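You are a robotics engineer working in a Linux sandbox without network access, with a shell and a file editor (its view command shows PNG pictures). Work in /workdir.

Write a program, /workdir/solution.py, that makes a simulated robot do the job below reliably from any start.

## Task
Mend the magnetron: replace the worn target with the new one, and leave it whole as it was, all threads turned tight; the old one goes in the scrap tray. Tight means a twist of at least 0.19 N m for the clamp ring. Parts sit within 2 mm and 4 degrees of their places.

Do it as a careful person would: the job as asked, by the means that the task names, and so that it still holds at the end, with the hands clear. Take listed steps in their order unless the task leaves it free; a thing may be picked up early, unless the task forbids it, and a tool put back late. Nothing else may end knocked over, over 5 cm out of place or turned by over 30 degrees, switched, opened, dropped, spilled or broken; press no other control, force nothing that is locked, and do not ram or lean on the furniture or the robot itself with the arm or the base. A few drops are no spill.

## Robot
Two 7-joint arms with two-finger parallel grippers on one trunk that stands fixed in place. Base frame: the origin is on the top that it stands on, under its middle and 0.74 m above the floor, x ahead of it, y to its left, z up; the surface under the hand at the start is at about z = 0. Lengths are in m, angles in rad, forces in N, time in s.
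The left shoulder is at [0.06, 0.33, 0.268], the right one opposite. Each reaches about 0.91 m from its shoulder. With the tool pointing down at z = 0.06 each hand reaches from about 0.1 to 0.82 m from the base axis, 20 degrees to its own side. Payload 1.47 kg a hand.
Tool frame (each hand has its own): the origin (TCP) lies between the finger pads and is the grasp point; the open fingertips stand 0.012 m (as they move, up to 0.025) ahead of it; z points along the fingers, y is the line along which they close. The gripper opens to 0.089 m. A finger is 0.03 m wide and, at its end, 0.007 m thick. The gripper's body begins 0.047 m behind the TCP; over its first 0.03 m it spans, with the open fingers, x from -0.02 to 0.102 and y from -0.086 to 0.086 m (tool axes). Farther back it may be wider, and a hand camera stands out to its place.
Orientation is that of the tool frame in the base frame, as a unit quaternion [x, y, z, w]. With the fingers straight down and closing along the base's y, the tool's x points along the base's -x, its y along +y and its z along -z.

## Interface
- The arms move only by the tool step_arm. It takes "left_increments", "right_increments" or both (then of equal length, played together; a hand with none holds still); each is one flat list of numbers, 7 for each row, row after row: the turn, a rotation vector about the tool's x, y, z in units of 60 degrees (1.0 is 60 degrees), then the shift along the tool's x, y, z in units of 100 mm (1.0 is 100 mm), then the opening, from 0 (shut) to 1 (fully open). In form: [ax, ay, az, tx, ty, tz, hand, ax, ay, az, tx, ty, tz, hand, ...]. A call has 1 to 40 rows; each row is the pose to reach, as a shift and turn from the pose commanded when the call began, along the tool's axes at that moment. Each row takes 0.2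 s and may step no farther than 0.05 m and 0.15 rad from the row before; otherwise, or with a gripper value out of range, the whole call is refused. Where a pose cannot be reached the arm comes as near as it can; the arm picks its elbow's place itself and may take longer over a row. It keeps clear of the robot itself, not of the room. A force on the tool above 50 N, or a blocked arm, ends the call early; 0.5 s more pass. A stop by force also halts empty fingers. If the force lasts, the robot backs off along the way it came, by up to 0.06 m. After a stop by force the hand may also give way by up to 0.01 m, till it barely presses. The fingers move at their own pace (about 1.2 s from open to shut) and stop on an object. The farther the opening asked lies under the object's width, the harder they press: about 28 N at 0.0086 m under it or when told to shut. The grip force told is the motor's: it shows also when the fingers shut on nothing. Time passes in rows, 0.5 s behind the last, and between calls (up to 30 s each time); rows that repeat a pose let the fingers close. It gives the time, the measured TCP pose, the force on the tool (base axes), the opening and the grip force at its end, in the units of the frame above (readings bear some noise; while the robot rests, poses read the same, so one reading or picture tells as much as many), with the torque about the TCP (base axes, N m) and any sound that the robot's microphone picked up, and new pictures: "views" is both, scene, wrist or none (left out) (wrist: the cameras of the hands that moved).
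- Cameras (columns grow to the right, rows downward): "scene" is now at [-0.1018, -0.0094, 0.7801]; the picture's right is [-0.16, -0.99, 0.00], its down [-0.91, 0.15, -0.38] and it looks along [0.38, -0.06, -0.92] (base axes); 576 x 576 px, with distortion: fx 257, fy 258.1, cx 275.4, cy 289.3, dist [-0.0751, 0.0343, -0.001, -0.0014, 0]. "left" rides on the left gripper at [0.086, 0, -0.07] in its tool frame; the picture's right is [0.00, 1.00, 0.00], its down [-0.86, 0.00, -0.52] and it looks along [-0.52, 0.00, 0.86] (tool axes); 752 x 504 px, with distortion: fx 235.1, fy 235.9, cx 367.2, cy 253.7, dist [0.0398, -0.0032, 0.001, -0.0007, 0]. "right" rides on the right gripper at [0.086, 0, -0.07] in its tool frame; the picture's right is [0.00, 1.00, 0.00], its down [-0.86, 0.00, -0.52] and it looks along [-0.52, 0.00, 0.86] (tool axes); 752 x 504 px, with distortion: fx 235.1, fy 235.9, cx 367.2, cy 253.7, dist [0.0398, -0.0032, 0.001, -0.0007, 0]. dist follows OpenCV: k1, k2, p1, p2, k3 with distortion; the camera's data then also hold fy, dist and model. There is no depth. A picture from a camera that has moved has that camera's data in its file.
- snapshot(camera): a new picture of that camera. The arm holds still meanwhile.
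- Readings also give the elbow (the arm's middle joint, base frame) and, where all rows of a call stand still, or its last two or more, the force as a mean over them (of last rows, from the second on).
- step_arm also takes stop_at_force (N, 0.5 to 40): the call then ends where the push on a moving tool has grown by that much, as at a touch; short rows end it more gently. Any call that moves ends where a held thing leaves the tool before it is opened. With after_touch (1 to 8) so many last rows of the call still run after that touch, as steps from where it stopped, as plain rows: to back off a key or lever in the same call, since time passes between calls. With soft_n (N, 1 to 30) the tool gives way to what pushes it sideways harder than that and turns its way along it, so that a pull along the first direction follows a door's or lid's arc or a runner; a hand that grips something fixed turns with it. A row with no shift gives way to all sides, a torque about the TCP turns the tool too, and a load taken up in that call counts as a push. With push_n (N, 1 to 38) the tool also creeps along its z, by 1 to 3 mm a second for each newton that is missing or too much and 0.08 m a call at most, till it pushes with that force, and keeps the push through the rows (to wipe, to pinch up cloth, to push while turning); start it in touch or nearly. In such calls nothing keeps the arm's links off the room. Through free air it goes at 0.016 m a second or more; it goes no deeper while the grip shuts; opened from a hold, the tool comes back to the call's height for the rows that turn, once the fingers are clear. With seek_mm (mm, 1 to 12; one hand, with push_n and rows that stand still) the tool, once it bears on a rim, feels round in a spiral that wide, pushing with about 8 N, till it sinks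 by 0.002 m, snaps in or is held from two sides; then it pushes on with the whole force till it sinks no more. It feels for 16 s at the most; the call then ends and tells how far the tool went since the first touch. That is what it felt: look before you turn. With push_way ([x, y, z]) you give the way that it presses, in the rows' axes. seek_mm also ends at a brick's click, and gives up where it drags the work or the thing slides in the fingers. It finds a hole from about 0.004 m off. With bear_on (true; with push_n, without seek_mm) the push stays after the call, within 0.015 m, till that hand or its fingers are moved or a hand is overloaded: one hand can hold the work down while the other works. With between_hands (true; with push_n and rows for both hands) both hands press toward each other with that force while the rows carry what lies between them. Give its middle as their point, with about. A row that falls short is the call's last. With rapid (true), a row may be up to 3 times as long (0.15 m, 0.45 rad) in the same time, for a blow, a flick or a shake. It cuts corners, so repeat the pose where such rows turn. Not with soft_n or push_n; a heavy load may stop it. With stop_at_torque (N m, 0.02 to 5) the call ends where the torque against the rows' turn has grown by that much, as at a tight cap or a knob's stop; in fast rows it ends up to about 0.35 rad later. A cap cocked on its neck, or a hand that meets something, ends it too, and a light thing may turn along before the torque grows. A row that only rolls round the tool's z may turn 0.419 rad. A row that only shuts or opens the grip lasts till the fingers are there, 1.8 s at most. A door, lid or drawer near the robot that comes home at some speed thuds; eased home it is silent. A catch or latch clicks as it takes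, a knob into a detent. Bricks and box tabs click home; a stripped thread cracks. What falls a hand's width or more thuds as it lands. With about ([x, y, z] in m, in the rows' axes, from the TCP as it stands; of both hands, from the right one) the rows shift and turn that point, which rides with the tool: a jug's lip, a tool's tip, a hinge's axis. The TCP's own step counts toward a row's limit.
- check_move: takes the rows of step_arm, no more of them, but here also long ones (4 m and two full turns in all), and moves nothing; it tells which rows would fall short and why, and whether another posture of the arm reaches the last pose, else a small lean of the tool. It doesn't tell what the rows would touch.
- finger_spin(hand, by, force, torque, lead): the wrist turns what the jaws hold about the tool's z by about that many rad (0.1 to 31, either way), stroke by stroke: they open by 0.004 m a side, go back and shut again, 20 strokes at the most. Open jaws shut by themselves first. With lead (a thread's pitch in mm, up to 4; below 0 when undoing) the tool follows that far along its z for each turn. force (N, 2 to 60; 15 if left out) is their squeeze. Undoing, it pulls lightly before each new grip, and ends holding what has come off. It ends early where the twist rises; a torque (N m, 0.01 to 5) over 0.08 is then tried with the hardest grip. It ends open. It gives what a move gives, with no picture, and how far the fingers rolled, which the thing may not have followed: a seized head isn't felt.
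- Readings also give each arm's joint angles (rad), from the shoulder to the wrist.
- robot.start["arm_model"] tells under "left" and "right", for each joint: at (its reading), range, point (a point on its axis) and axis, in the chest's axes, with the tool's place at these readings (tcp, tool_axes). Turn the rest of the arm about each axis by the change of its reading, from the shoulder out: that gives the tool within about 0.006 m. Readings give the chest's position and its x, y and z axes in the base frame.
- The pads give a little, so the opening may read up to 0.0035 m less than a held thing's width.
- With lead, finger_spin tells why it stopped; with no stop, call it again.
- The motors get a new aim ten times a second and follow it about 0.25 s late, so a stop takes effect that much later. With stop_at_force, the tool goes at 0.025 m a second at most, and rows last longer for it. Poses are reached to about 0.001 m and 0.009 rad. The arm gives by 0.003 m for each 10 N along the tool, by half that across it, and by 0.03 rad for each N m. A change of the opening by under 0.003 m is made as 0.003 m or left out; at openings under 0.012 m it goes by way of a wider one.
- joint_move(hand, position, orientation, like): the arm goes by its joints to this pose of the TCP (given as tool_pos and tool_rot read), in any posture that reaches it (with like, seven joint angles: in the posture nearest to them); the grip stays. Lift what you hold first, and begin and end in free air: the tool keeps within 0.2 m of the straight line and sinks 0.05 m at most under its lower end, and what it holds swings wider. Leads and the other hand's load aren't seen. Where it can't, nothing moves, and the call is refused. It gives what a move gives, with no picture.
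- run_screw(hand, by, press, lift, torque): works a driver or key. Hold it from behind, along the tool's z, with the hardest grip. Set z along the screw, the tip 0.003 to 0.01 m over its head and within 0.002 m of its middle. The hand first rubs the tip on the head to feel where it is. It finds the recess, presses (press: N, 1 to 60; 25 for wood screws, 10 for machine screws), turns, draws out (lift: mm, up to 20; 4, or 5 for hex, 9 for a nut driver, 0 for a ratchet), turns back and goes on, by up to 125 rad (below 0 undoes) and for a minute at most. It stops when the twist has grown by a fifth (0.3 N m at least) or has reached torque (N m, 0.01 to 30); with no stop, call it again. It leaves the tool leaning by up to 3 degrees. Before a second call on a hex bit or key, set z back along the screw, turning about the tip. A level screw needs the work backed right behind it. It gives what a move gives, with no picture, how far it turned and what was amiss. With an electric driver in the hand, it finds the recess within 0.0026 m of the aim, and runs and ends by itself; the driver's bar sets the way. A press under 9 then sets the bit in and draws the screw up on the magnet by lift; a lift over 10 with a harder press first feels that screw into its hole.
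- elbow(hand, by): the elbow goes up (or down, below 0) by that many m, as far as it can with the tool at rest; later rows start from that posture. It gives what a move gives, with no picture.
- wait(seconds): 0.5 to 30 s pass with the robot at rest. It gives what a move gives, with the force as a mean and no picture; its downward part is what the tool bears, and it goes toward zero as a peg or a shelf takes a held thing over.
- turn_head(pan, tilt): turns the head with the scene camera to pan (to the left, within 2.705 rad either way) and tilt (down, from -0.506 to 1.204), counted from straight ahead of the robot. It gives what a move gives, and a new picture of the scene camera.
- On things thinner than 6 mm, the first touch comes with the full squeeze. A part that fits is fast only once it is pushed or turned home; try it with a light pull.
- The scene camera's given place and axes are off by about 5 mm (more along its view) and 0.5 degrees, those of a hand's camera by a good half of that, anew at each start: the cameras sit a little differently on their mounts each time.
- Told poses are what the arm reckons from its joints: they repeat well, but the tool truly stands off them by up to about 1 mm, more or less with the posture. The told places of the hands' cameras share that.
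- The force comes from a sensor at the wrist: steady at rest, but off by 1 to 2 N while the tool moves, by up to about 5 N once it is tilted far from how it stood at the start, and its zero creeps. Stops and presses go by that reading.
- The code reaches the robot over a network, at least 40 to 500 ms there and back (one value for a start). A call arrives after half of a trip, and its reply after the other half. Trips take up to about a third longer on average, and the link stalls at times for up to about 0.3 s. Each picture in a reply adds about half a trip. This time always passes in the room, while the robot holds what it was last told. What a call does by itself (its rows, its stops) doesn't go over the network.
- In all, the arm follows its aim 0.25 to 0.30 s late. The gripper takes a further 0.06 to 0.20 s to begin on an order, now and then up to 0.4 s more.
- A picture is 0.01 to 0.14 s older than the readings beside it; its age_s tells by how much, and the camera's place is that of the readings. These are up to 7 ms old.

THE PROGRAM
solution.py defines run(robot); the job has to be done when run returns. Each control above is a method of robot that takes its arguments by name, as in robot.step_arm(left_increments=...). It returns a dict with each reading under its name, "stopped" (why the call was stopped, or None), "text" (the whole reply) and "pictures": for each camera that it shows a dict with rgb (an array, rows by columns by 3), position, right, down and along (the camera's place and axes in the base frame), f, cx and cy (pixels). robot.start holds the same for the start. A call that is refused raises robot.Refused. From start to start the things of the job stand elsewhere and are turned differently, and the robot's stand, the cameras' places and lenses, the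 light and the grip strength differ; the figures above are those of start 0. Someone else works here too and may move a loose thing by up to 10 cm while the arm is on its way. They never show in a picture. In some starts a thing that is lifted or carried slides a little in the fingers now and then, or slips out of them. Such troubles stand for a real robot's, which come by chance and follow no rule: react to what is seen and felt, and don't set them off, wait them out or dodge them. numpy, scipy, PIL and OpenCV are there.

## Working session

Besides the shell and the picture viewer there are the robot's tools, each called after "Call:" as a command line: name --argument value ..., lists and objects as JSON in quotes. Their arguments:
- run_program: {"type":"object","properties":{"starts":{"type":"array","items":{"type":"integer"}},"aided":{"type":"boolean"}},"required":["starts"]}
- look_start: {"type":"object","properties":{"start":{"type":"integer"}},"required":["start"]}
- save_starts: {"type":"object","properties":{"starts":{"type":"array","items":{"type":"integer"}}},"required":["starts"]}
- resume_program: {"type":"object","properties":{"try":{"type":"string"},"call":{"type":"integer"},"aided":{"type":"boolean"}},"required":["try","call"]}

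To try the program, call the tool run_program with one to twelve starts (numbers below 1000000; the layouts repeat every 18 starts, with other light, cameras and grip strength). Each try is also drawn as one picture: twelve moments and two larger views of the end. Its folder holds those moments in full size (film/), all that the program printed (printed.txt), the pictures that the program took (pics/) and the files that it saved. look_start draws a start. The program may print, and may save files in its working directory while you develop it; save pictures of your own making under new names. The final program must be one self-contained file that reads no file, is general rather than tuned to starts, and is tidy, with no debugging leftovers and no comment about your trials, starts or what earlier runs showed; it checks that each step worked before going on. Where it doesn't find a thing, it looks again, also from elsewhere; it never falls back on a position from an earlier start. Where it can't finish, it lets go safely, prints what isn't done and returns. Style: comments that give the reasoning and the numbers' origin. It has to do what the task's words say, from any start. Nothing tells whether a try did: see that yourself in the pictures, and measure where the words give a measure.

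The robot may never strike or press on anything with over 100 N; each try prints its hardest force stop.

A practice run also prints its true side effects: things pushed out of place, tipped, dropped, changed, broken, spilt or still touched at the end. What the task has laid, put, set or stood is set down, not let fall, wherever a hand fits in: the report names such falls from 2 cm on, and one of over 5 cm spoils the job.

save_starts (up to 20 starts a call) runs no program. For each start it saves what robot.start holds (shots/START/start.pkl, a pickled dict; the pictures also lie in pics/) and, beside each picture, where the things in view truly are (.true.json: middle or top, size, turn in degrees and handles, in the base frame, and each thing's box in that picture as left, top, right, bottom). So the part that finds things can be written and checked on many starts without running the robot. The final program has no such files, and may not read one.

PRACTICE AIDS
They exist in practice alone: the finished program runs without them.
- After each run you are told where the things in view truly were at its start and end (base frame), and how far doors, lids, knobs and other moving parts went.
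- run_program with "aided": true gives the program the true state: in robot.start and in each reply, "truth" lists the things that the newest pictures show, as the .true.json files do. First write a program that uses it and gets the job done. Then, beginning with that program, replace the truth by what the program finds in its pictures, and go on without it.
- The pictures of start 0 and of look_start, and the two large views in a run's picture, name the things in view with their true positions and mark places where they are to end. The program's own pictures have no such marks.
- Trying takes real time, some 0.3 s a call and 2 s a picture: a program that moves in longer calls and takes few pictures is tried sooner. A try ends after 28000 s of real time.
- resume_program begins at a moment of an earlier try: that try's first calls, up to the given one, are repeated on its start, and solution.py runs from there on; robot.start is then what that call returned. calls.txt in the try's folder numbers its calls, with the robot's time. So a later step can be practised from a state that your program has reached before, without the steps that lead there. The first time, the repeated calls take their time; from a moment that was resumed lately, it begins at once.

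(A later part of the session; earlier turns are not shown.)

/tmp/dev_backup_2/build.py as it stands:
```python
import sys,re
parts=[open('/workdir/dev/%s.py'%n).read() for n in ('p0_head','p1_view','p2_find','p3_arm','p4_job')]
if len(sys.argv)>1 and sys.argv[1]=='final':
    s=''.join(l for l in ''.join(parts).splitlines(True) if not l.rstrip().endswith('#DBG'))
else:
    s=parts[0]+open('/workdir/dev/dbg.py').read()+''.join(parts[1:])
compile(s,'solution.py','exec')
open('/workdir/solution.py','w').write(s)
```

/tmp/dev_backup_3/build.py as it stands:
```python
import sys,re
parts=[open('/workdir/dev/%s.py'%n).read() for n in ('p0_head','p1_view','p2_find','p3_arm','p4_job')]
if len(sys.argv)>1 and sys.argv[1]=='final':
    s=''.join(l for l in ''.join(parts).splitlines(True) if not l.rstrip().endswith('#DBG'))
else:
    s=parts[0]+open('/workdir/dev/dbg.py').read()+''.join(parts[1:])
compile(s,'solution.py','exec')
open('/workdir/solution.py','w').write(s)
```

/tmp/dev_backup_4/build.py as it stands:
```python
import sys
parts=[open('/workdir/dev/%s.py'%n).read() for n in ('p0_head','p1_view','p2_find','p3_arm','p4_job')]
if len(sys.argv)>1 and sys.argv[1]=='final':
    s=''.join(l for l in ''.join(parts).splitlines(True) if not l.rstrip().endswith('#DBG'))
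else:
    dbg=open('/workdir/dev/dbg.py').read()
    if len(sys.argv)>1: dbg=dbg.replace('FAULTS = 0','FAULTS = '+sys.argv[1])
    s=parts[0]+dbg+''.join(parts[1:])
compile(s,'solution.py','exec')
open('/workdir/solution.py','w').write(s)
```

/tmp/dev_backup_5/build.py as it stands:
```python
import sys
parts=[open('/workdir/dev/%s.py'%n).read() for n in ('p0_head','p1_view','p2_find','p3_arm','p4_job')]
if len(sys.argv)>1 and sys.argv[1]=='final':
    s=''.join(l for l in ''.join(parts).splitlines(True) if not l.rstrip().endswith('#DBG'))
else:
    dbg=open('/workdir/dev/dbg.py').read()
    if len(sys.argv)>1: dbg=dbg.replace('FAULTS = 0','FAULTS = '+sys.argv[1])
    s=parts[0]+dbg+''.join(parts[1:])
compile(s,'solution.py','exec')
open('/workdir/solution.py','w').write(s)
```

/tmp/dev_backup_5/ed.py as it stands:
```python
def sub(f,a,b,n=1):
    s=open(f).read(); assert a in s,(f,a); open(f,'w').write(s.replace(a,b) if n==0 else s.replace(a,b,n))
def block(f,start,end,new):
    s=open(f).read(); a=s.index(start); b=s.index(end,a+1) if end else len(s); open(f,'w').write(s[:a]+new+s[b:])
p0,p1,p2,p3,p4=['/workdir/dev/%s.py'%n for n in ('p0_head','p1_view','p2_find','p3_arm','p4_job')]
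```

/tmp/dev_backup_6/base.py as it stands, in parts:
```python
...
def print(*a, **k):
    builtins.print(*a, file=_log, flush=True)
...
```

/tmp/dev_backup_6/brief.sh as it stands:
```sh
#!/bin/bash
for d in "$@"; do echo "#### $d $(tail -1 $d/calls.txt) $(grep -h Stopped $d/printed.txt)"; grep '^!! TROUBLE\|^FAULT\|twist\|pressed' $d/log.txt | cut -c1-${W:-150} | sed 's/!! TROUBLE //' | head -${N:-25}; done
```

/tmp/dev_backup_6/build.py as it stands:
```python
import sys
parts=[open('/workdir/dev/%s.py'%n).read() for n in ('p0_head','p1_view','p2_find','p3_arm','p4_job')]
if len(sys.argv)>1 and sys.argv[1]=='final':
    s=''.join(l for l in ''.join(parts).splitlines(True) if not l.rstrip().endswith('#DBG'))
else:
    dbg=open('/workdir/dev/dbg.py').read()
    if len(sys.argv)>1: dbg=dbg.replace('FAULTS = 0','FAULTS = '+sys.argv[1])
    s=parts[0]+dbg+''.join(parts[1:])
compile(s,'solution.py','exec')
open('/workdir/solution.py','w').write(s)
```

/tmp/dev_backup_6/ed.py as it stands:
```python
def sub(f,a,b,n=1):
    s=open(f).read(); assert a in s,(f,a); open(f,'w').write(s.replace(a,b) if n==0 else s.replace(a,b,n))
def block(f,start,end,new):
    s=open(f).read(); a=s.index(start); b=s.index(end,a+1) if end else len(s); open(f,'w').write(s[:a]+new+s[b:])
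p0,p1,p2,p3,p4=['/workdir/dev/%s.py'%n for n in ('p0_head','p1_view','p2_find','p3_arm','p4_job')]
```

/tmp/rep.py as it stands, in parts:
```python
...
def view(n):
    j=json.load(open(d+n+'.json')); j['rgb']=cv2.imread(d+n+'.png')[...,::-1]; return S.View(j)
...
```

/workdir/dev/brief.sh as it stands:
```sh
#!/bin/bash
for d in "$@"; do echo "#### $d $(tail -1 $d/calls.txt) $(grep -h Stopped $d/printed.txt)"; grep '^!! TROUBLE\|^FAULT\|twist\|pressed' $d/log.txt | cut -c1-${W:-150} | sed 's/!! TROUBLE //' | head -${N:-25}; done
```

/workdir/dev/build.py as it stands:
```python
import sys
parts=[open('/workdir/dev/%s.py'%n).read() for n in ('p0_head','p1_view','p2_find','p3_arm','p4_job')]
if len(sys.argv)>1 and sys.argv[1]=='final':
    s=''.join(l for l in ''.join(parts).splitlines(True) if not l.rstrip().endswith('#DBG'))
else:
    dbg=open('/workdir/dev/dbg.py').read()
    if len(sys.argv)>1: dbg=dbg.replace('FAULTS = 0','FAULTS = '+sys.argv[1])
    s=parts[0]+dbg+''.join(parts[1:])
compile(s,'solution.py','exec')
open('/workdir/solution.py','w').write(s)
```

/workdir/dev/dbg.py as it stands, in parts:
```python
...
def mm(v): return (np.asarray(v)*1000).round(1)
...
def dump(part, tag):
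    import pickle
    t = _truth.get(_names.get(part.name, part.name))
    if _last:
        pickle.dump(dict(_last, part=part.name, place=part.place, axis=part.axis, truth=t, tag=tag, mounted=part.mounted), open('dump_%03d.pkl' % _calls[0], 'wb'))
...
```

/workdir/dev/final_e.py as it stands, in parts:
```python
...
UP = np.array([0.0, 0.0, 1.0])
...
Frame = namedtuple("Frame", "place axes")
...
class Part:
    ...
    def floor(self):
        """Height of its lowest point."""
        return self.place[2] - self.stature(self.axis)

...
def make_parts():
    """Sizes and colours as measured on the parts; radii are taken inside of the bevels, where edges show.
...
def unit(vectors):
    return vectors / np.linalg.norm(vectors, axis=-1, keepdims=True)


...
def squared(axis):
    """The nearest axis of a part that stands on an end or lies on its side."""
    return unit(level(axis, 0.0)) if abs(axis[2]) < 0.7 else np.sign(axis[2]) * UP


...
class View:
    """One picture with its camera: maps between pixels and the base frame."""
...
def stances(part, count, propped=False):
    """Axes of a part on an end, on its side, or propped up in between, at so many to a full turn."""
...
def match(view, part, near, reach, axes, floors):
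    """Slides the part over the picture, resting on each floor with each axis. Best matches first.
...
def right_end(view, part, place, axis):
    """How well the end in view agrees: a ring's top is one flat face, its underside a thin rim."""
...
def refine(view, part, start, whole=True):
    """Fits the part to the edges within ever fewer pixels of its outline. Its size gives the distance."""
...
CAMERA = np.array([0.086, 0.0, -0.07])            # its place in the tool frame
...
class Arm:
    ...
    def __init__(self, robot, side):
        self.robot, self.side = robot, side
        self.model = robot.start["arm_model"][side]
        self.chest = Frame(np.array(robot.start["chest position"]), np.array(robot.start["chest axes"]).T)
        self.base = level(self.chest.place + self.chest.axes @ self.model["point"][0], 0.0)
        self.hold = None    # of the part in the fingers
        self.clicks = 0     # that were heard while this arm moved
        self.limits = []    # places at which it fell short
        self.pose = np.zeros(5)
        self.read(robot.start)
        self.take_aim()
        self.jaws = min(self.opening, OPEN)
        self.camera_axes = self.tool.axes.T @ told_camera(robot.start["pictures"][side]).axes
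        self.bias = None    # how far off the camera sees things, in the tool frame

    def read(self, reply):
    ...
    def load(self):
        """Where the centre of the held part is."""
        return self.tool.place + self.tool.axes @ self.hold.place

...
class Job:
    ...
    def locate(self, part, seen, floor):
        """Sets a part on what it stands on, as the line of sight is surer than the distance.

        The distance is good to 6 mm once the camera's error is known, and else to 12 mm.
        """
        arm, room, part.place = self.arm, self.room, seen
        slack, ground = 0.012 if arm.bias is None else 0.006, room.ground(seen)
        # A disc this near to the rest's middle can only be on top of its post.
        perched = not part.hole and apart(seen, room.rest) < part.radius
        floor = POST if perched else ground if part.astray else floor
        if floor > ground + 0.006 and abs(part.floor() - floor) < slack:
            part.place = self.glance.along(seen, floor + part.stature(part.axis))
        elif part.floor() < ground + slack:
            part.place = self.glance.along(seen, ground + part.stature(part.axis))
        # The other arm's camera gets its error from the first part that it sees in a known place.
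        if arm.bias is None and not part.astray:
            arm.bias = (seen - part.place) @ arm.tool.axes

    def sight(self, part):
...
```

```bash
cd /workdir && cat > /tmp/ev.py <<'E'
import sys,glob,pickle,time,numpy as np,cv2,importlib.util,random
sp=importlib.util.spec_from_file_location('S','/workdir/dev/final_e.py'); S=importlib.util.module_from_spec(sp); sys.modules['S']=S; sp.loader.exec_module(S)
from dataclasses import replace
from S import *
cv2.setNumThreads(1)
P={p.name:p for p in make_parts()}
def identify2(view, part, axes, floors):
    def belief(fit):
        tilt = np.linalg.norm(np.cross(fit.axis, squared(fit.axis)))
        favour = (1 - 0.4 * tilt) * (1.1 if fit.axis @ part.axis > 0.9 else 1.0)
        return fit.score * right_end(view, part, fit.place, fit.axis) * favour
    best = max((refine(view, part, fit) for fit in match(view, part, part.place, 0.02, axes, floors)[:6]), key=belief)
    ray = unit(best.place - view.place)
    again = [refine(view, part, best._replace(place=view.place + (best.place - view.place) * k)) for k in (0.9, 0.95, 1.05)]
    return max([best] + again, key=belief)
def identify3(view, part, axes, floors):
    def belief(fit):
        tilt = np.linalg.norm(np.cross(fit.axis, squared(fit.axis)))
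        favour = (1 - 0.4 * tilt) * (1.1 if fit.axis @ part.axis > 0.9 else 1.0)
        return fit.score * right_end(view, part, fit.place, fit.axis) * favour
    rough = match(view, part, part.place, 0.02, axes, floors)[:6]
    rough += [match(view, part, part.place, 0.02, [rough[0].axis], [floor])[0] for floor in floors]
    return max((refine(view, part, fit) for fit in rough), key=belief)
fs=sorted(glob.glob('/workdir/runs/0[34]*/dump_*.pkl'))[int(sys.argv[1])::2]
rng=np.random.default_rng(1); R=[]
for f in fs:
    d=pickle.load(open(f,'rb')); t=d['truth']
    if d['tag']!='sight' or not t or t.get('tilt') not in (0,180) or np.linalg.norm(np.array(t['centre'])-d['place'])>0.015: continue
    p,A=d['tool']; v=View(d['picture'],Frame(p+A@(CAMERA-(d['bias'] if d.get('bias') is not None else 0)),A@d['camera_axes']))
    for k in range(2):
        part=replace(P[d['part']],place=np.array(t['centre'])+rng.normal(0,.0015,3),axis=UP); fl=part.floor(); row=[]
        for fn in (identify,identify2,identify3):
            t0=time.process_time(); fit=fn(v,part,[UP],[fl-.01,fl,fl+.01]); row.append(np.r_[(fit.place-t['centre'])*1000,fit.score,time.process_time()-t0])
        R.append((f,d['part'],d.get('bias') is not None,np.array(row)))
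pickle.dump(R,open('/tmp/ev%s.pkl'%sys.argv[1],'wb'))
E
(OMP_NUM_THREADS=1 timeout 560 python3 /tmp/ev.py 0 & OMP_NUM_THREADS=1 timeout 560 python3 /tmp/ev.py 1; wait); cat > /tmp/evs.py <<'E'
import pickle,numpy as np
np.set_printoptions(precision=2,suppress=True,linewidth=200)
R=pickle.load(open('/tmp/ev0.pkl','rb'))+pickle.load(open('/tmp/ev1.pkl','rb'))
R=[r for r in R if '042_start7106' not in r[0] and '042_start7107' not in r[0]]
for n in sorted({r[1] for r in R}):
    A=np.array([r[3] for r in R if r[1]==n]); print(n,len(A))
    for k in range(3): print('  ',k,'|dz| pct',np.percentile(abs(A[:,k,2]),[50,90,99,100]),'>6:',(abs(A[:,k,2])>6).sum(),'>10:',(abs(A[:,k,2])>10).sum(),'score pct',np.percentile(A[:,k,3],[0,1,10,50]),'t',A[:,k,4].mean().round(2))
E
python3 /tmp/evs.py
```

```text
clamp ring 342
   0 |dz| pct [0.61 1.3  1.72 1.81] >6: 0 >10: 0 score pct [0.65 0.67 0.74 0.85] t 0.03
   1 |dz| pct [0.61 1.23 1.73 1.93] >6: 0 >10: 0 score pct [0.66 0.68 0.76 0.85] t 0.08
   2 |dz| pct [0.61 1.25 1.7  1.83] >6: 0 >10: 0 score pct [0.65 0.68 0.75 0.85] t 0.1
new target 394
   0 |dz| pct [1.44 2.92 5.86 7.84] >6: 4 >10: 0 score pct [0.57 0.73 0.8  0.9 ] t 0.03
   1 |dz| pct [1.44 2.96 5.84 7.91] >6: 4 >10: 0 score pct [0.57 0.74 0.82 0.92] t 0.07
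   2 |dz| pct [1.45 2.98 5.76 7.76] >6: 4 >10: 0 score pct [0.57 0.74 0.81 0.91] t 0.08
shield 354
   0 |dz| pct [2.3  4.3  5.03 5.47] >6: 0 >10: 0 score pct [0.54 0.63 0.68 0.75] t 0.04
   1 |dz| pct [2.57 4.41 5.19 5.56] >6: 0 >10: 0 score pct [0.63 0.66 0.7  0.76] t 0.09
   2 |dz| pct [2.76 4.44 5.1  5.47] >6: 0 >10: 0 score pct [0.61 0.64 0.69 0.75] t 0.11
worn target 208
   0 |dz| pct [ 2.67  8.89 13.9  15.65] >6: 43 >10: 16 score pct [0.51 0.6  0.72 0.82] t 0.03
   1 |dz| pct [ 2.29  5.59 10.12 18.69] >6: 19 >10: 3 score pct [0.69 0.73 0.78 0.84] t 0.07
   2 |dz| pct [2.05 4.72 8.52 8.88] >6: 16 >10: 0 score pct [0.7  0.71 0.77 0.84] t 0.08
```

```bash
cd /workdir && cat > /tmp/ed3.py <<'E'
exec(open('/workdir/dev/ed.py').read())
sub(p2,'''    rough = match(view, part, part.place, 0.02, axes, floors)[:6]
''','''    rough = match(view, part, part.place, 0.02, axes, floors)[:6]
    # A fit that starts too far off can settle on an inner edge, so the best axis starts from each floor.
    rough += [match(view, part, part.place, 0.02, [rough[0].axis], [floor])[0] for floor in floors]
''')
sub(p4,'''        The distance is good to 6 mm once the camera's error is known, and else to 12 mm.
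        """
        arm, room, part.place = self.arm, self.room, seen
        slack, ground = 0.012 if arm.bias is None else 0.006, room.ground(seen)
''','''        The distance is good to 12 mm, and mostly to 6 mm once the camera's error is known. Only a
        part that has fallen needs the finer measure, as it may lie on something.
        """
        arm, room, part.place = self.arm, self.room, seen
        slack, ground = 0.006 if part.astray and arm.bias is not None else 0.012, room.ground(seen)
''')
sub(p4,'''        # The other arm's camera gets its error from the first part that it sees in a known place.
        if arm.bias is None and not part.astray:
''','''        # The other arm's camera gets its error from the first part that it sees in a known place.
        # The worn target won't do for that: its groove blurs its outline, and so its distance.
        if arm.bias is None and not part.astray and part is not self.worn:
''')
E
python3 /tmp/ed3.py && python3 dev/build.py final && python3 dev/lint.py && cp solution.py dev/final_f.py && cat > /tmp/ev2.py <<'E'
import sys,glob,pickle,time,numpy as np,cv2,importlib.util
def mod(n,f):
    sp=importlib.util.spec_from_file_location(n,f); S=importlib.util.module_from_spec(sp); sys.modules[n]=S; sp.loader.exec_module(S); return S
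S=mod('S','/workdir/dev/final_e.py'); T=mod('T','/workdir/dev/final_f.py')
from dataclasses import replace
from S import *
cv2.setNumThreads(1)
P={p.name:p for p in make_parts()}
fs=sorted(glob.glob('/workdir/runs/0[34]*/dump_*.pkl'))[int(sys.argv[1])::2]
np.random.default_rng(0).shuffle(fs); R=[]; t0=time.time()
for f in fs:
    if time.time()-t0>500: break
    d=pickle.load(open(f,'rb')); t=d['truth']
    if d['tag']!='astray' or not t or t.get('tilt') is None: continue
    p,A=d['tool']; v=View(d['picture'],Frame(p+A@(CAMERA-(d['bias'] if d.get('bias') is not None else 0)),A@d['camera_axes']))
    part=replace(P[d['part']],place=d['place'],axis=d['axis'])
    floors=[part.floor(),0,.012]+[.055,.11,.125]*bool(t['centre'][2]>.05)
    row=[]
    for fn in (S.identify,T.identify):
        fit=fn(v,part,[part.axis]+stances(part,24,propped=True),floors)
        tl=np.degrees(np.arccos(abs(fit.axis[2]))); tt=min(t['tilt'],180-t['tilt'])
        row.append([np.linalg.norm(fit.place-t['centre'])*1000,abs(tl-tt),fit.score,fit.score>=part.sure])
    R.append((f,d['part'],np.linalg.norm(np.array(t['centre'])-d['place']),np.array(row,float)))
pickle.dump(R,open('/tmp/ew%s.pkl'%sys.argv[1],'wb'))
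E
(OMP_NUM_THREADS=1 python3 /tmp/ev2.py 0 & OMP_NUM_THREADS=1 python3 /tmp/ev2.py 1; wait); python3 - <<'E'
import pickle,numpy as np
np.set_printoptions(precision=2,suppress=True,linewidth=200)
R=pickle.load(open('/tmp/ew0.pkl','rb'))+pickle.load(open('/tmp/ew1.pkl','rb'))
for n in sorted({r[1] for r in R}):
    A=np.array([r[3] for r in R if r[1]==n and r[2]<0.04]); B=np.array([r[3] for r in R if r[1]==n and r[2]>=0.06]).reshape(-1,2,4)
    print(n,len(A),'absent',len(B))
    for k in range(2): print('  ',k,'err',np.percentile(A[:,k,0],[50,90,100]),'>10mm',(A[:,k,0]>10).sum(),'tilt>20',(A[:,k,1]>20).sum(),'rejected',(A[:,k,3]==0).sum(),'false accepts',B[:,k,3].sum())
E
```

```text
undefined []
unused []
self? []
long []
clamp ring 48 absent 11
   0 err [1.66 2.81 5.69] >10mm 0 tilt>20 0 rejected 0 false accepts 6.0
   1 err [1.66 2.81 6.18] >10mm 0 tilt>20 0 rejected 0 false accepts 6.0
new target 16 absent 1
   0 err [2.15 4.64 9.24] >10mm 0 tilt>20 1 rejected 0 false accepts 0.0
   1 err [2.15 4.34 9.24] >10mm 0 tilt>20 1 rejected 0 false accepts 0.0
shield 49 absent 12
   0 err [ 2.57  5.33 10.93] >10mm 1 tilt>20 1 rejected 1 false accepts 4.0
   1 err [ 2.57  5.46 11.9 ] >10mm 2 tilt>20 1 rejected 1 false accepts 4.0
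worn target 36 absent 0
   0 err [2.11 3.73 8.49] >10mm 0 tilt>20 1 rejected 0 false accepts 0.0
   1 err [2.07 3.73 8.49] >10mm 0 tilt>20 1 rejected 0 false accepts 0.0
```

```bash
cd /workdir && python3 - <<'E'
import pickle,numpy as np
R=pickle.load(open('/tmp/ew0.pkl','rb'))+pickle.load(open('/tmp/ew1.pkl','rb'))
for r in R:
    if r[2]>=0.06 and r[3][1,3]:
        d=pickle.load(open(r[0],'rb')); print(r[0][14:],r[1],d['place'].round(3),d['truth']['centre'],'truth call',d['truth']['call'],'err',r[3][1,0].round(),'score',r[3][1,2].round(2))
E
python3 dev/build.py && grep -n '^FAULTS\|^EARLY' solution.py
```

```text
042_start7104/dump_370.pkl clamp ring [0.078 0.798 0.023] [0.15, -0.2, 0.124] truth call 370 err 1004.0 score 0.49
030_start43/dump_087.pkl shield [0.274 0.11  0.024] [0.15, 0.2, 0.126] truth call 59 err 184.0 score 0.77
042_start7103/dump_545.pkl shield [ 0.27  -0.095  0.025] [0.32, -0.059, 0.041] truth call 526 err 68.0 score 0.75
042_start7104/dump_230.pkl clamp ring [0.074 0.797 0.023] [0.15, -0.2, 0.124] truth call 230 err 997.0 score 0.33
041_start7010/dump_1093.pkl shield [ 0.22  -0.464  0.029] [0.21, -0.031, 0.036] truth call 1093 err 419.0 score 0.52
042_start7104/dump_368.pkl clamp ring [0.074 0.8   0.024] [0.15, -0.2, 0.124] truth call 368 err 1000.0 score 0.54
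042_start7103/dump_241.pkl clamp ring [ 0.285 -0.01   0.009] [0.24, 0.061, 0.026] truth call 222 err 78.0 score 0.69
030_start43/dump_089.pkl shield [0.271 0.109 0.024] [0.15, 0.2, 0.126] truth call 59 err 185.0 score 0.74
042_start7104/dump_551.pkl clamp ring [0.077 0.795 0.024] [0.15, -0.2, 0.124] truth call 551 err 1004.0 score 0.51
042_start7104/dump_228.pkl clamp ring [0.075 0.8   0.023] [0.15, -0.2, 0.124] truth call 228 err 1004.0 score 0.41
141:FAULTS = 0
142:EARLY = 0
```

Call:
run_program --starts '[8001,8005,8002,8004,8012,8018]'

```text
start 8001: the program ran to its end; ended at 1935 s after 883 calls; force stops 0; side effects: none; picture: runs/046_start8001/film.png
truly, at the start (base frame, m): new target middle [0.184, 0.054, 0.023], turned -75.0 degrees; clamp ring middle [0.15, 0.2, 0.121], turned -90.0 degrees; ground shield middle [0.15, 0.2, 0.11], turned -90.0 degrees; worn target middle [0.15, 0.2, 0.123], turned -90.0 degrees; leaflet middle [0.406, 0.26, 0.133], turned -101.0 degrees; scrap tray middle [0.19, 0.44, 0.011], turned -90.0 degrees; vacuum fitting middle [0.552, 0.644, 0.02], turned -93.0 degrees; swab tub middle [0.548, 0.738, 0.069], turned -93.0 degrees; target rest middle [0.181, 0.053, 0.009], turned -75.0 degrees
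truly, at the end (base frame, m): new target middle [0.15, 0.2, 0.123], turned -149.0 degrees; clamp ring middle [0.15, 0.2, 0.121], turned -131.0 degrees; ground shield middle [0.15, 0.2, 0.11], turned 66.0 degrees; worn target middle [0.196, 0.455, 0.009], turned 104.0 degrees; scrap top [0.19, 0.44, 0.004], turned -90.0 degrees
Trouble: the worn target slipped out of the fingers.
Trouble: the worn target has been moved.
Trouble: the worn target slipped out of the fingers.
Trouble: the worn target slipped out of the fingers.
The clamp ring takes a twist of 0.30 N m.
Trouble: the shield slipped out of the fingers.
Trouble: the shield slipped out of the fingers.
Trouble: the shield has been moved.
Trouble: the shield has been moved.
Trouble: the shield slipped out of the fingers.
Trouble: the shield slipped out of the fingers.
The shield is home, within 0.2 mm of its old height.

start 8005: the program ran to its end; ended at 791 s after 337 calls; force stops 0; side effects: none; picture: runs/046_start8005/film.png
truly, at the start (base frame, m): new target middle [0.16, 0.031, 0.023], turned -62.0 degrees; clamp ring middle [0.15, 0.2, 0.121], turned -90.0 degrees; ground shield middle [0.15, 0.2, 0.11], turned -90.0 degrees; worn target middle [0.15, 0.2, 0.123], turned -90.0 degrees; leaflet middle [0.463, 0.3, 0.133], turned -95.0 degrees; scrap tray middle [0.19, 0.44, 0.011], turned -90.0 degrees; vacuum fitting middle [0.552, 0.644, 0.02], turned -93.0 degrees; target rest middle [0.158, 0.03, 0.009], turned -62.0 degrees; swab tub middle [0.548, 0.738, 0.069], turned -93.0 degrees
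truly, at the end (base frame, m): new target middle [0.15, 0.2, 0.123], turned -132.0 degrees; clamp ring middle [0.15, 0.2, 0.121], turned -112.0 degrees; ground shield middle [0.15, 0.2, 0.11], turned -87.0 degrees; worn target middle [0.201, 0.456, 0.009], turned -30.0 degrees; scrap top [0.19, 0.44, 0.004], turned -90.0 degrees
The clamp ring takes a twist of 0.29 N m.
The shield is home, within 0.0 mm of its old height.

start 8002: the program ran to its end; ended at 676 s after 375 calls; force stops 0; side effects: none; picture: runs/046_start8002/film.png
truly, at the start (base frame, m): new target middle [0.097, -0.215, 0.023], turned -122.0 degrees; clamp ring middle [0.15, 0.0, 0.121], turned -90.0 degrees; ground shield middle [0.15, 0.0, 0.11], turned -90.0 degrees; worn target middle [0.15, 0.0, 0.123], turned -90.0 degrees; scrap top [0.19, 0.24, 0.004], turned -90.0 degrees; leaflet middle [0.492, -0.118, 0.133], turned -91.0 degrees; scrap tray middle [0.19, 0.24, 0.011], turned -90.0 degrees; vacuum fitting middle [0.552, 0.444, 0.02], turned -93.0 degrees
truly, at the end (base frame, m): new target middle [0.15, 0.0, 0.123], turned 158.0 degrees; clamp ring middle [0.15, 0.0, 0.121], turned -116.0 degrees; ground shield middle [0.15, 0.0, 0.11], turned -91.0 degrees; worn target middle [0.187, 0.236, 0.009], turned -135.0 degrees; scrap top [0.19, 0.24, 0.004], turned -90.0 degrees; leaflet middle [0.492, -0.118, 0.133], turned -91.0 degrees
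Trouble: the new target is out of reach.
The clamp ring takes a twist of 0.30 N m.
The shield is home, within 0.0 mm of its old height.

start 8004: the program ran to its end; ended at 706 s after 368 calls; force stops 0; side effects: none; picture: runs/046_start8004/film.png
truly, at the start (base frame, m): new target middle [0.273, -0.355, 0.023], turned -93.0 degrees; clamp ring middle [0.15, -0.2, 0.121], turned -90.0 degrees; ground shield middle [0.15, -0.2, 0.11], turned -90.0 degrees; worn target middle [0.15, -0.2, 0.123], turned -90.0 degrees; scrap top [0.19, 0.04, 0.004], turned -90.0 degrees; leaflet middle [0.467, -0.257, 0.133], turned -100.0 degrees; scrap tray middle [0.19, 0.04, 0.011], turned -90.0 degrees; target rest middle [0.27, -0.355, 0.009], turned -93.0 degrees
truly, at the end (base frame, m): new target middle [0.15, -0.2, 0.123], turned -139.0 degrees; clamp ring middle [0.15, -0.2, 0.121], turned -122.0 degrees; ground shield middle [0.15, -0.2, 0.11], turned -94.0 degrees; worn target middle [0.198, 0.045, 0.009], turned -45.0 degrees; scrap top [0.19, 0.04, 0.004], turned -90.0 degrees; swab tub middle [0.548, 0.338, 0.069], turned -93.0 degrees
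Trouble: the new target is out of reach.
The clamp ring takes a twist of 0.33 N m.
The shield is home, within 0.1 mm of its old height.

start 8012: the program ran to its end; ended at 891 s after 427 calls; force stops 0; side effects: none; picture: runs/046_start8012/film.png
truly, at the start (base frame, m): new target middle [0.219, -0.363, 0.023], turned -56.0 degrees; clamp ring middle [0.15, -0.2, 0.121], turned -90.0 degrees; ground shield middle [0.15, -0.2, 0.11], turned -90.0 degrees; worn target middle [0.15, -0.2, 0.123], turned -90.0 degrees; scrap top [0.19, 0.04, 0.004], turned -90.0 degrees; leaflet middle [0.476, -0.313, 0.133], turned -98.0 degrees; target rest middle [0.216, -0.365, 0.009], turned -56.0 degrees; scrap tray middle [0.19, 0.04, 0.011], turned -90.0 degrees
truly, at the end (base frame, m): new target middle [0.15, -0.2, 0.123], turned 64.0 degrees; clamp ring middle [0.15, -0.2, 0.121], turned -126.0 degrees; ground shield middle [0.15, -0.2, 0.11], turned 73.0 degrees; worn target middle [0.191, 0.04, 0.009], turned -46.0 degrees; scrap top [0.19, 0.04, 0.004], turned -90.0 degrees; swab tub middle [0.548, 0.338, 0.069], turned -93.0 degrees
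Trouble: the new target is out of reach.
The clamp ring takes a twist of 0.31 N m.
Trouble: the shield is not where it was.
The shield is home, within 0.3 mm of its old height.

start 8018: the program ran to its end; ended at 695 s after 378 calls; force stops 0; side effects: none; picture: runs/046_start8018/film.png
truly, at the start (base frame, m): new target middle [0.236, -0.433, 0.023], turned -70.0 degrees; clamp ring middle [0.15, -0.2, 0.121], turned -90.0 degrees; ground shield middle [0.15, -0.2, 0.11], turned -90.0 degrees; worn target middle [0.15, -0.2, 0.123], turned -90.0 degrees; scrap top [0.19, 0.04, 0.004], turned -90.0 degrees; leaflet middle [0.467, -0.305, 0.133], turned -98.0 degrees; target rest middle [0.233, -0.434, 0.009], turned -70.0 degrees; scrap tray middle [0.19, 0.04, 0.011], turned -90.0 degrees
truly, at the end (base frame, m): new target middle [0.15, -0.2, 0.123], turned 85.0 degrees; clamp ring middle [0.15, -0.2, 0.121], turned -127.0 degrees; ground shield middle [0.15, -0.2, 0.11], turned -90.0 degrees; worn target middle [0.186, 0.032, 0.009], turned -45.0 degrees; scrap top [0.19, 0.04, 0.004], turned -90.0 degrees; swab tub middle [0.548, 0.338, 0.069], turned -93.0 degrees
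Trouble: the new target is out of reach.
The clamp ring takes a twist of 0.31 N m.
The shield is home, within 0.2 mm of its old height.
```

```bash
cd /workdir && N=30 dev/brief.sh runs/046_start8001; grep -h 'bias of helper' runs/046_*/log.txt; python3 dev/build.py final && python3 dev/lint.py && cmp solution.py dev/final_f.py && echo "clean build in place" && grep -c 'DBG\|log(\|dump(\|FAULT\|open(\|truth' solution.py; ls runs | grep -c 'start90'
```

```text
#### runs/046_start8001 883 1934.8 s joint_move 
Lost('the worn target slipped out of the fingers') None
Trouble('the worn target has been moved') 
Lost('the worn target slipped out of the fingers') None
Lost('the worn target slipped out of the fingers') None
   twist 0.3 None
Lost('the shield slipped out of the fingers') None
Lost('the shield slipped out of the fingers') None
Trouble('the shield has been moved') 
Trouble('the shield has been moved') 
Lost('the shield slipped out of the fingers') None
Lost('the shield slipped out of the fingers') None
   pressed [ 0.1 -4.4 17.6] 1
bias of helper [-3.2  0.1  5.5]
bias of helper [-2.1 -0.1  3.6]
undefined []
unused []
self? []
long []
clean build in place
0
0
```

Call:
run_program --starts '[9000,9001,9002,9003,9004,9005,9006,9007,9008,9009,9010,9011]'

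```text
start 9000: the program ran to its end; ended at 615 s after 333 calls; force stops 0; side effects: none; picture: runs/047_start9000/film.png
truly, at the start (base frame, m): new target middle [0.273, -0.216, 0.023], turned -113.0 degrees; clamp ring middle [0.15, -0.1, 0.121], turned -90.0 degrees; ground shield middle [0.15, -0.1, 0.11], turned -90.0 degrees; worn target middle [0.15, -0.1, 0.123], turned -90.0 degrees; scrap top [0.19, 0.14, 0.004], turned -90.0 degrees; leaflet middle [0.487, -0.003, 0.133], turned -85.0 degrees; target rest middle [0.27, -0.215, 0.009], turned -113.0 degrees
truly, at the end (base frame, m): new target middle [0.15, -0.1, 0.123], turned -37.0 degrees; clamp ring middle [0.15, -0.1, 0.121], turned -136.0 degrees; ground shield middle [0.15, -0.1, 0.11], turned -90.0 degrees; worn target middle [0.189, 0.14, 0.009], turned -45.0 degrees; scrap top [0.19, 0.14, 0.004], turned -90.0 degrees; swab tub middle [0.548, 0.438, 0.069], turned -93.0 degrees
The clamp ring takes a twist of 0.30 N m.
The shield is home, within 0.0 mm of its old height.

start 9001: the program ran to its end; ended at 743 s after 344 calls; force stops 0; side effects: none; picture: runs/047_start9001/film.png
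truly, at the start (base frame, m): new target middle [0.126, 0.045, 0.023], turned -64.0 degrees; clamp ring middle [0.15, 0.2, 0.121], turned -90.0 degrees; ground shield middle [0.15, 0.2, 0.11], turned -90.0 degrees; worn target middle [0.15, 0.2, 0.123], turned -90.0 degrees; scrap top [0.19, 0.44, 0.004], turned -90.0 degrees; leaflet middle [0.434, 0.263, 0.133], turned -77.0 degrees; target rest middle [0.124, 0.044, 0.009], turned -64.0 degrees; scrap tray middle [0.19, 0.44, 0.011], turned -90.0 degrees; vacuum fitting middle [0.552, 0.644, 0.02], turned -93.0 degrees; swab tub middle [0.548, 0.738, 0.069], turned -93.0 degrees
truly, at the end (base frame, m): new target middle [0.15, 0.2, 0.123], turned -137.0 degrees; clamp ring middle [0.15, 0.2, 0.121], turned -125.0 degrees; ground shield middle [0.15, 0.2, 0.11], turned -90.0 degrees; worn target middle [0.202, 0.457, 0.009], turned -30.0 degrees; scrap top [0.19, 0.44, 0.004], turned -90.0 degrees
The clamp ring takes a twist of 0.29 N m.
The shield is home, within 0.3 mm of its old height.

start 9002: the program ran to its end; ended at 720 s after 367 calls; force stops 0; side effects: none; picture: runs/047_start9002/film.png
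truly, at the start (base frame, m): new target middle [0.219, -0.363, 0.023], turned -56.0 degrees; clamp ring middle [0.15, -0.2, 0.121], turned -90.0 degrees; ground shield middle [0.15, -0.2, 0.11], turned -90.0 degrees; worn target middle [0.15, -0.2, 0.123], turned -90.0 degrees; scrap top [0.19, 0.04, 0.004], turned -90.0 degrees; leaflet middle [0.476, -0.313, 0.133], turned -98.0 degrees; target rest middle [0.216, -0.365, 0.009], turned -56.0 degrees; scrap tray middle [0.19, 0.04, 0.011], turned -90.0 degrees
truly, at the end (base frame, m): new target middle [0.15, -0.2, 0.123], turned 79.0 degrees; clamp ring middle [0.15, -0.2, 0.121], turned -122.0 degrees; ground shield middle [0.15, -0.2, 0.11], turned -92.0 degrees; worn target middle [0.194, 0.035, 0.009], turned -45.0 degrees; scrap top [0.19, 0.04, 0.004], turned -90.0 degrees; swab tub middle [0.548, 0.338, 0.069], turned -93.0 degrees
Trouble: the new target is out of reach.
The clamp ring takes a twist of 0.32 N m.
The shield is home, within 0.3 mm of its old height.

start 9003: the program ran to its end; ended at 1121 s after 563 calls; force stops 0; side effects: none; picture: runs/047_start9003/film.png
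truly, at the start (base frame, m): new target middle [0.21, 0.013, 0.023], turned -79.0 degrees; clamp ring middle [0.15, 0.2, 0.121], turned -90.0 degrees; ground shield middle [0.15, 0.2, 0.11], turned -90.0 degrees; worn target middle [0.15, 0.2, 0.123], turned -90.0 degrees; scrap top [0.19, 0.44, 0.004], turned -90.0 degrees; leaflet middle [0.443, 0.252, 0.133], turned -97.0 degrees; target rest middle [0.207, 0.012, 0.009], turned -79.0 degrees; scrap tray middle [0.19, 0.44, 0.011], turned -90.0 degrees
truly, at the end (base frame, m): new target middle [0.15, 0.2, 0.123], turned -147.0 degrees; clamp ring middle [0.15, 0.2, 0.121], turned 154.0 degrees; ground shield middle [0.15, 0.2, 0.11], turned -90.0 degrees; worn target middle [0.205, 0.461, 0.009], turned -140.0 degrees; scrap top [0.192, 0.438, 0.004], turned -90.0 degrees
Trouble: the worn target slipped out of the fingers.
Trouble: the worn target slipped out of the fingers.
Trouble: the clamp ring is not where it was.
The clamp ring takes a twist of 0.31 N m.
The shield is home, within 0.1 mm of its old height.

start 9004: the program ran to its end; ended at 869 s after 400 calls; force stops 0; side effects: none; picture: runs/047_start9004/film.png
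truly, at the start (base frame, m): new target middle [0.137, -0.037, 0.023], turned -70.0 degrees; clamp ring middle [0.15, 0.2, 0.121], turned -90.0 degrees; ground shield middle [0.15, 0.2, 0.11], turned -90.0 degrees; worn target middle [0.15, 0.2, 0.123], turned -90.0 degrees; scrap top [0.19, 0.44, 0.004], turned -90.0 degrees; leaflet middle [0.44, 0.212, 0.133], turned -75.0 degrees; scrap tray middle [0.19, 0.44, 0.011], turned -90.0 degrees; target rest middle [0.134, -0.038, 0.009], turned -70.0 degrees; vacuum fitting middle [0.552, 0.644, 0.02], turned -93.0 degrees
truly, at the end (base frame, m): new target middle [0.15, 0.2, 0.123], turned -145.0 degrees; clamp ring middle [0.15, 0.2, 0.121], turned -125.0 degrees; ground shield middle [0.15, 0.2, 0.11], turned -121.0 degrees; worn target middle [0.194, 0.467, 0.009], turned -31.0 degrees; scrap top [0.19, 0.443, 0.004], turned -90.0 degrees
The clamp ring takes a twist of 0.29 N m.
Trouble: the shield is not where it was.
The shield is home, within 0.1 mm of its old height.

start 9005: the program ran to its end; ended at 676 s after 347 calls; force stops 0; side effects: none; picture: runs/047_start9005/film.png
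truly, at the start (base frame, m): new target middle [0.212, -0.032, 0.023], turned -84.0 degrees; clamp ring middle [0.15, 0.2, 0.121], turned -90.0 degrees; ground shield middle [0.15, 0.2, 0.11], turned -90.0 degrees; worn target middle [0.15, 0.2, 0.123], turned -90.0 degrees; scrap top [0.19, 0.44, 0.004], turned -90.0 degrees; leaflet middle [0.439, 0.277, 0.133], turned -76.0 degrees; target rest middle [0.209, -0.032, 0.009], turned -84.0 degrees
truly, at the end (base frame, m): new target middle [0.15, 0.2, 0.123], turned -146.0 degrees; clamp ring middle [0.15, 0.2, 0.121], turned -129.0 degrees; ground shield middle [0.15, 0.2, 0.11], turned -90.0 degrees; worn target middle [0.199, 0.46, 0.009], turned -32.0 degrees; scrap top [0.19, 0.44, 0.004], turned -90.0 degrees
The clamp ring takes a twist of 0.31 N m.
The shield is home, within 0.0 mm of its old height.

start 9006: the program ran to its end; ended at 1132 s after 617 calls; force stops 0; side effects: none; picture: runs/047_start9006/film.png
truly, at the start (base frame, m): new target middle [0.198, -0.059, 0.023], turned -103.0 degrees; clamp ring middle [0.15, 0.2, 0.121], turned -90.0 degrees; ground shield middle [0.15, 0.2, 0.11], turned -90.0 degrees; worn target middle [0.15, 0.2, 0.123], turned -90.0 degrees; scrap top [0.19, 0.44, 0.004], turned -90.0 degrees; leaflet middle [0.413, 0.255, 0.133], turned -80.0 degrees; vacuum fitting middle [0.552, 0.644, 0.02], turned -93.0 degrees; swab tub middle [0.548, 0.738, 0.069], turned -93.0 degrees; scrap tray middle [0.19, 0.44, 0.011], turned -90.0 degrees; target rest middle [0.195, -0.058, 0.009], turned -103.0 degrees
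truly, at the end (base frame, m): new target middle [0.15, 0.2, 0.123], turned 32.0 degrees; clamp ring middle [0.15, 0.2, 0.121], turned -106.0 degrees; ground shield middle [0.15, 0.2, 0.11], turned -87.0 degrees; worn target middle [0.194, 0.456, 0.009], turned -30.0 degrees; scrap top [0.19, 0.44, 0.004], turned -90.0 degrees
Trouble: the new target slipped out of the fingers.
Trouble: the new target has been moved.
Trouble: the new target is not where it was.
Trouble: the new target has been moved.
Trouble: the new target slipped out of the fingers.
Trouble: the new target slipped out of the fingers.
Trouble: the new target is not where it was.
The clamp ring takes a twist of 0.29 N m.
The shield is home, within 0.1 mm of its old height.

start 9007: the program ran to its end; ended at 660 s after 345 calls; force stops 0; side effects: none; picture: runs/047_start9007/film.png
truly, at the start (base frame, m): new target middle [0.2, 0.036, 0.023], turned -78.0 degrees; clamp ring middle [0.15, 0.2, 0.121], turned -90.0 degrees; ground shield middle [0.15, 0.2, 0.11], turned -90.0 degrees; worn target middle [0.15, 0.2, 0.123], turned -90.0 degrees; leaflet middle [0.439, 0.278, 0.133], turned -100.0 degrees; vacuum fitting middle [0.552, 0.644, 0.02], turned -93.0 degrees; swab tub middle [0.548, 0.738, 0.069], turned -93.0 degrees; scrap tray middle [0.19, 0.44, 0.011], turned -90.0 degrees; target rest middle [0.198, 0.035, 0.009], turned -78.0 degrees
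truly, at the end (base frame, m): new target middle [0.15, 0.2, 0.123], turned -153.0 degrees; clamp ring middle [0.15, 0.2, 0.121], turned -117.0 degrees; ground shield middle [0.15, 0.2, 0.11], turned -68.0 degrees; worn target middle [0.202, 0.46, 0.009], turned -32.0 degrees; scrap top [0.19, 0.44, 0.004], turned -90.0 degrees
The clamp ring takes a twist of 0.32 N m.
The shield is home, within 0.0 mm of its old height.

start 9008: the program ran to its end; ended at 701 s after 367 calls; force stops 0; side effects: none; picture: runs/047_start9008/film.png
truly, at the start (base frame, m): new target middle [0.236, -0.433, 0.023], turned -70.0 degrees; clamp ring middle [0.15, -0.2, 0.121], turned -90.0 degrees; ground shield middle [0.15, -0.2, 0.11], turned -90.0 degrees; worn target middle [0.15, -0.2, 0.123], turned -90.0 degrees; scrap top [0.19, 0.04, 0.004], turned -90.0 degrees; leaflet middle [0.467, -0.305, 0.133], turned -98.0 degrees; target rest middle [0.233, -0.434, 0.009], turned -70.0 degrees; scrap tray middle [0.19, 0.04, 0.011], turned -90.0 degrees
truly, at the end (base frame, m): new target middle [0.15, -0.2, 0.123], turned 80.0 degrees; clamp ring middle [0.15, -0.2, 0.121], turned -105.0 degrees; ground shield middle [0.15, -0.2, 0.11], turned -91.0 degrees; worn target middle [0.187, 0.044, 0.009], turned -45.0 degrees; scrap top [0.19, 0.04, 0.004], turned -90.0 degrees; swab tub middle [0.548, 0.338, 0.069], turned -93.0 degrees
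Trouble: the new target is out of reach.
The clamp ring takes a twist of 0.30 N m.
The shield is home, within 0.0 mm of its old height.

start 9009: the program ran to its end; ended at 818 s after 345 calls; force stops 0; side effects: none; picture: runs/047_start9009/film.png
truly, at the start (base frame, m): new target middle [0.184, 0.054, 0.023], turned -75.0 degrees; clamp ring middle [0.15, 0.2, 0.121], turned -90.0 degrees; ground shield middle [0.15, 0.2, 0.11], turned -90.0 degrees; worn target middle [0.15, 0.2, 0.123], turned -90.0 degrees; scrap top [0.19, 0.44, 0.004], turned -90.0 degrees; leaflet middle [0.406, 0.26, 0.133], turned -101.0 degrees; target rest middle [0.181, 0.053, 0.009], turned -75.0 degrees; swab tub middle [0.548, 0.738, 0.069], turned -93.0 degrees
truly, at the end (base frame, m): new target middle [0.15, 0.2, 0.123], turned -148.0 degrees; clamp ring middle [0.15, 0.2, 0.121], turned -116.0 degrees; ground shield middle [0.15, 0.2, 0.11], turned -89.0 degrees; worn target middle [0.198, 0.456, 0.009], turned -30.0 degrees; scrap top [0.19, 0.44, 0.004], turned -90.0 degrees
The clamp ring takes a twist of 0.29 N m.
The shield is home, within 0.1 mm of its old height.

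start 9010: the program ran to its end; ended at 801 s after 381 calls; force stops 0; side effects: none; picture: runs/047_start9010/film.png
truly, at the start (base frame, m): new target middle [0.097, -0.215, 0.023], turned -122.0 degrees; clamp ring middle [0.15, 0.0, 0.121], turned -90.0 degrees; ground shield middle [0.15, 0.0, 0.11], turned -90.0 degrees; worn target middle [0.15, 0.0, 0.123], turned -90.0 degrees; scrap top [0.19, 0.24, 0.004], turned -90.0 degrees; leaflet middle [0.492, -0.118, 0.133], turned -91.0 degrees; scrap tray middle [0.19, 0.24, 0.011], turned -90.0 degrees; target rest middle [0.094, -0.214, 0.009], turned -122.0 degrees
truly, at the end (base frame, m): new target middle [0.15, 0.0, 0.123], turned 173.0 degrees; clamp ring middle [0.15, 0.0, 0.121], turned -119.0 degrees; ground shield middle [0.15, 0.0, 0.11], turned -92.0 degrees; worn target middle [0.191, 0.241, 0.009], turned -135.0 degrees; scrap top [0.19, 0.24, 0.004], turned -90.0 degrees; leaflet middle [0.492, -0.118, 0.133], turned -91.0 degrees
Trouble: the new target is out of reach.
The clamp ring takes a twist of 0.31 N m.
The shield is home, within 0.1 mm of its old height.

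start 9011: the program ran to its end; ended at 713 s after 348 calls; force stops 0; side effects: none; picture: runs/047_start9011/film.png
truly, at the start (base frame, m): new target middle [0.155, -0.049, 0.023], turned -65.0 degrees; clamp ring middle [0.15, 0.2, 0.121], turned -90.0 degrees; ground shield middle [0.15, 0.2, 0.11], turned -90.0 degrees; worn target middle [0.15, 0.2, 0.123], turned -90.0 degrees; scrap top [0.19, 0.44, 0.004], turned -90.0 degrees; leaflet middle [0.419, 0.253, 0.133], turned -96.0 degrees; scrap tray middle [0.19, 0.44, 0.011], turned -90.0 degrees; target rest middle [0.153, -0.05, 0.009], turned -65.0 degrees; vacuum fitting middle [0.552, 0.644, 0.02], turned -93.0 degrees
truly, at the end (base frame, m): new target middle [0.15, 0.2, 0.123], turned -140.0 degrees; clamp ring middle [0.15, 0.2, 0.121], turned -113.0 degrees; ground shield middle [0.15, 0.2, 0.11], turned -90.0 degrees; worn target middle [0.198, 0.462, 0.009], turned -30.0 degrees; scrap top [0.19, 0.44, 0.004], turned -90.0 degrees
The clamp ring takes a twist of 0.29 N m.
The shield is home, within 0.1 mm of its old height.
```

View /workdir/runs/047_start9006/film.png

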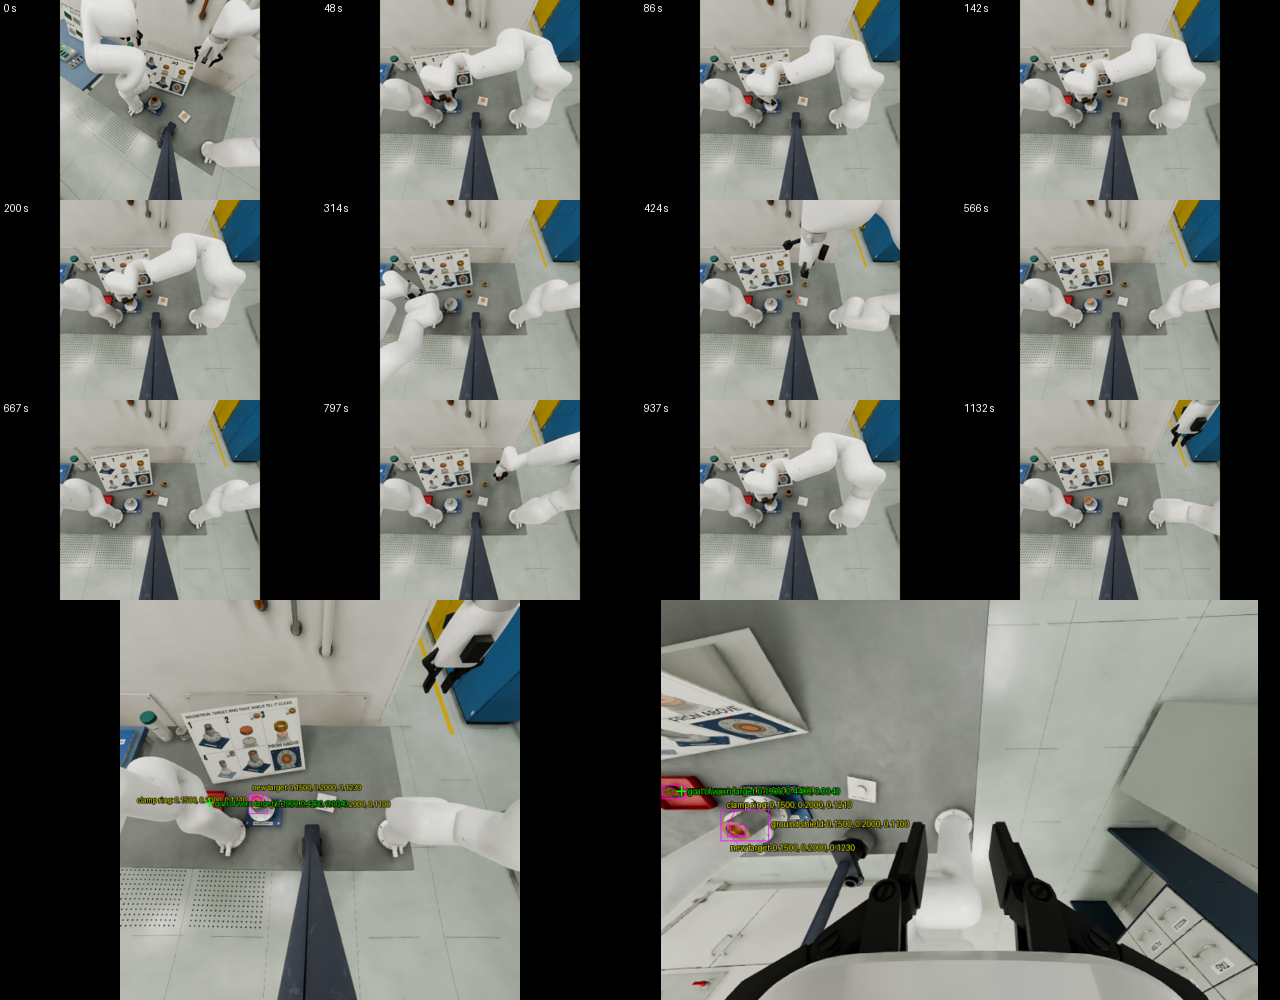

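```bash
cd /workdir && cmp solution.py runs/047_start9011/solution.py && cmp solution.py dev/final_f.py && echo "delivered file = tested file" && python3 dev/lint.py; grep -n 'DBG\|log(\|dump(\|FAULT\|open(\|truth\|pickle\|traceback' solution.py; grep -n -i 'trial\|earlier run\|start [0-9]\|practice\|debug' solution.py; grep '^import\|^from' solution.py; echo slips:; grep -c slipped runs/047_*/printed.txt
```

```text
delivered file = tested file
undefined []
unused []
self? []
long []
from collections import Counter, namedtuple
from contextlib import suppress
from dataclasses import dataclass, field, replace
from functools import lru_cache
from itertools import islice
import cv2
import numpy as np
from scipy.optimize import least_squares
from scipy.spatial.transform import Rotation
slips:
runs/047_start9000/printed.txt:0
runs/047_start9001/printed.txt:0
runs/047_start9002/printed.txt:0
runs/047_start9003/printed.txt:2
runs/047_start9004/printed.txt:0
runs/047_start9005/printed.txt:0
runs/047_start9006/printed.txt:3
runs/047_start9007/printed.txt:0
runs/047_start9008/printed.txt:0
runs/047_start9009/printed.txt:0
runs/047_start9010/printed.txt:0
runs/047_start9011/printed.txt:0
```

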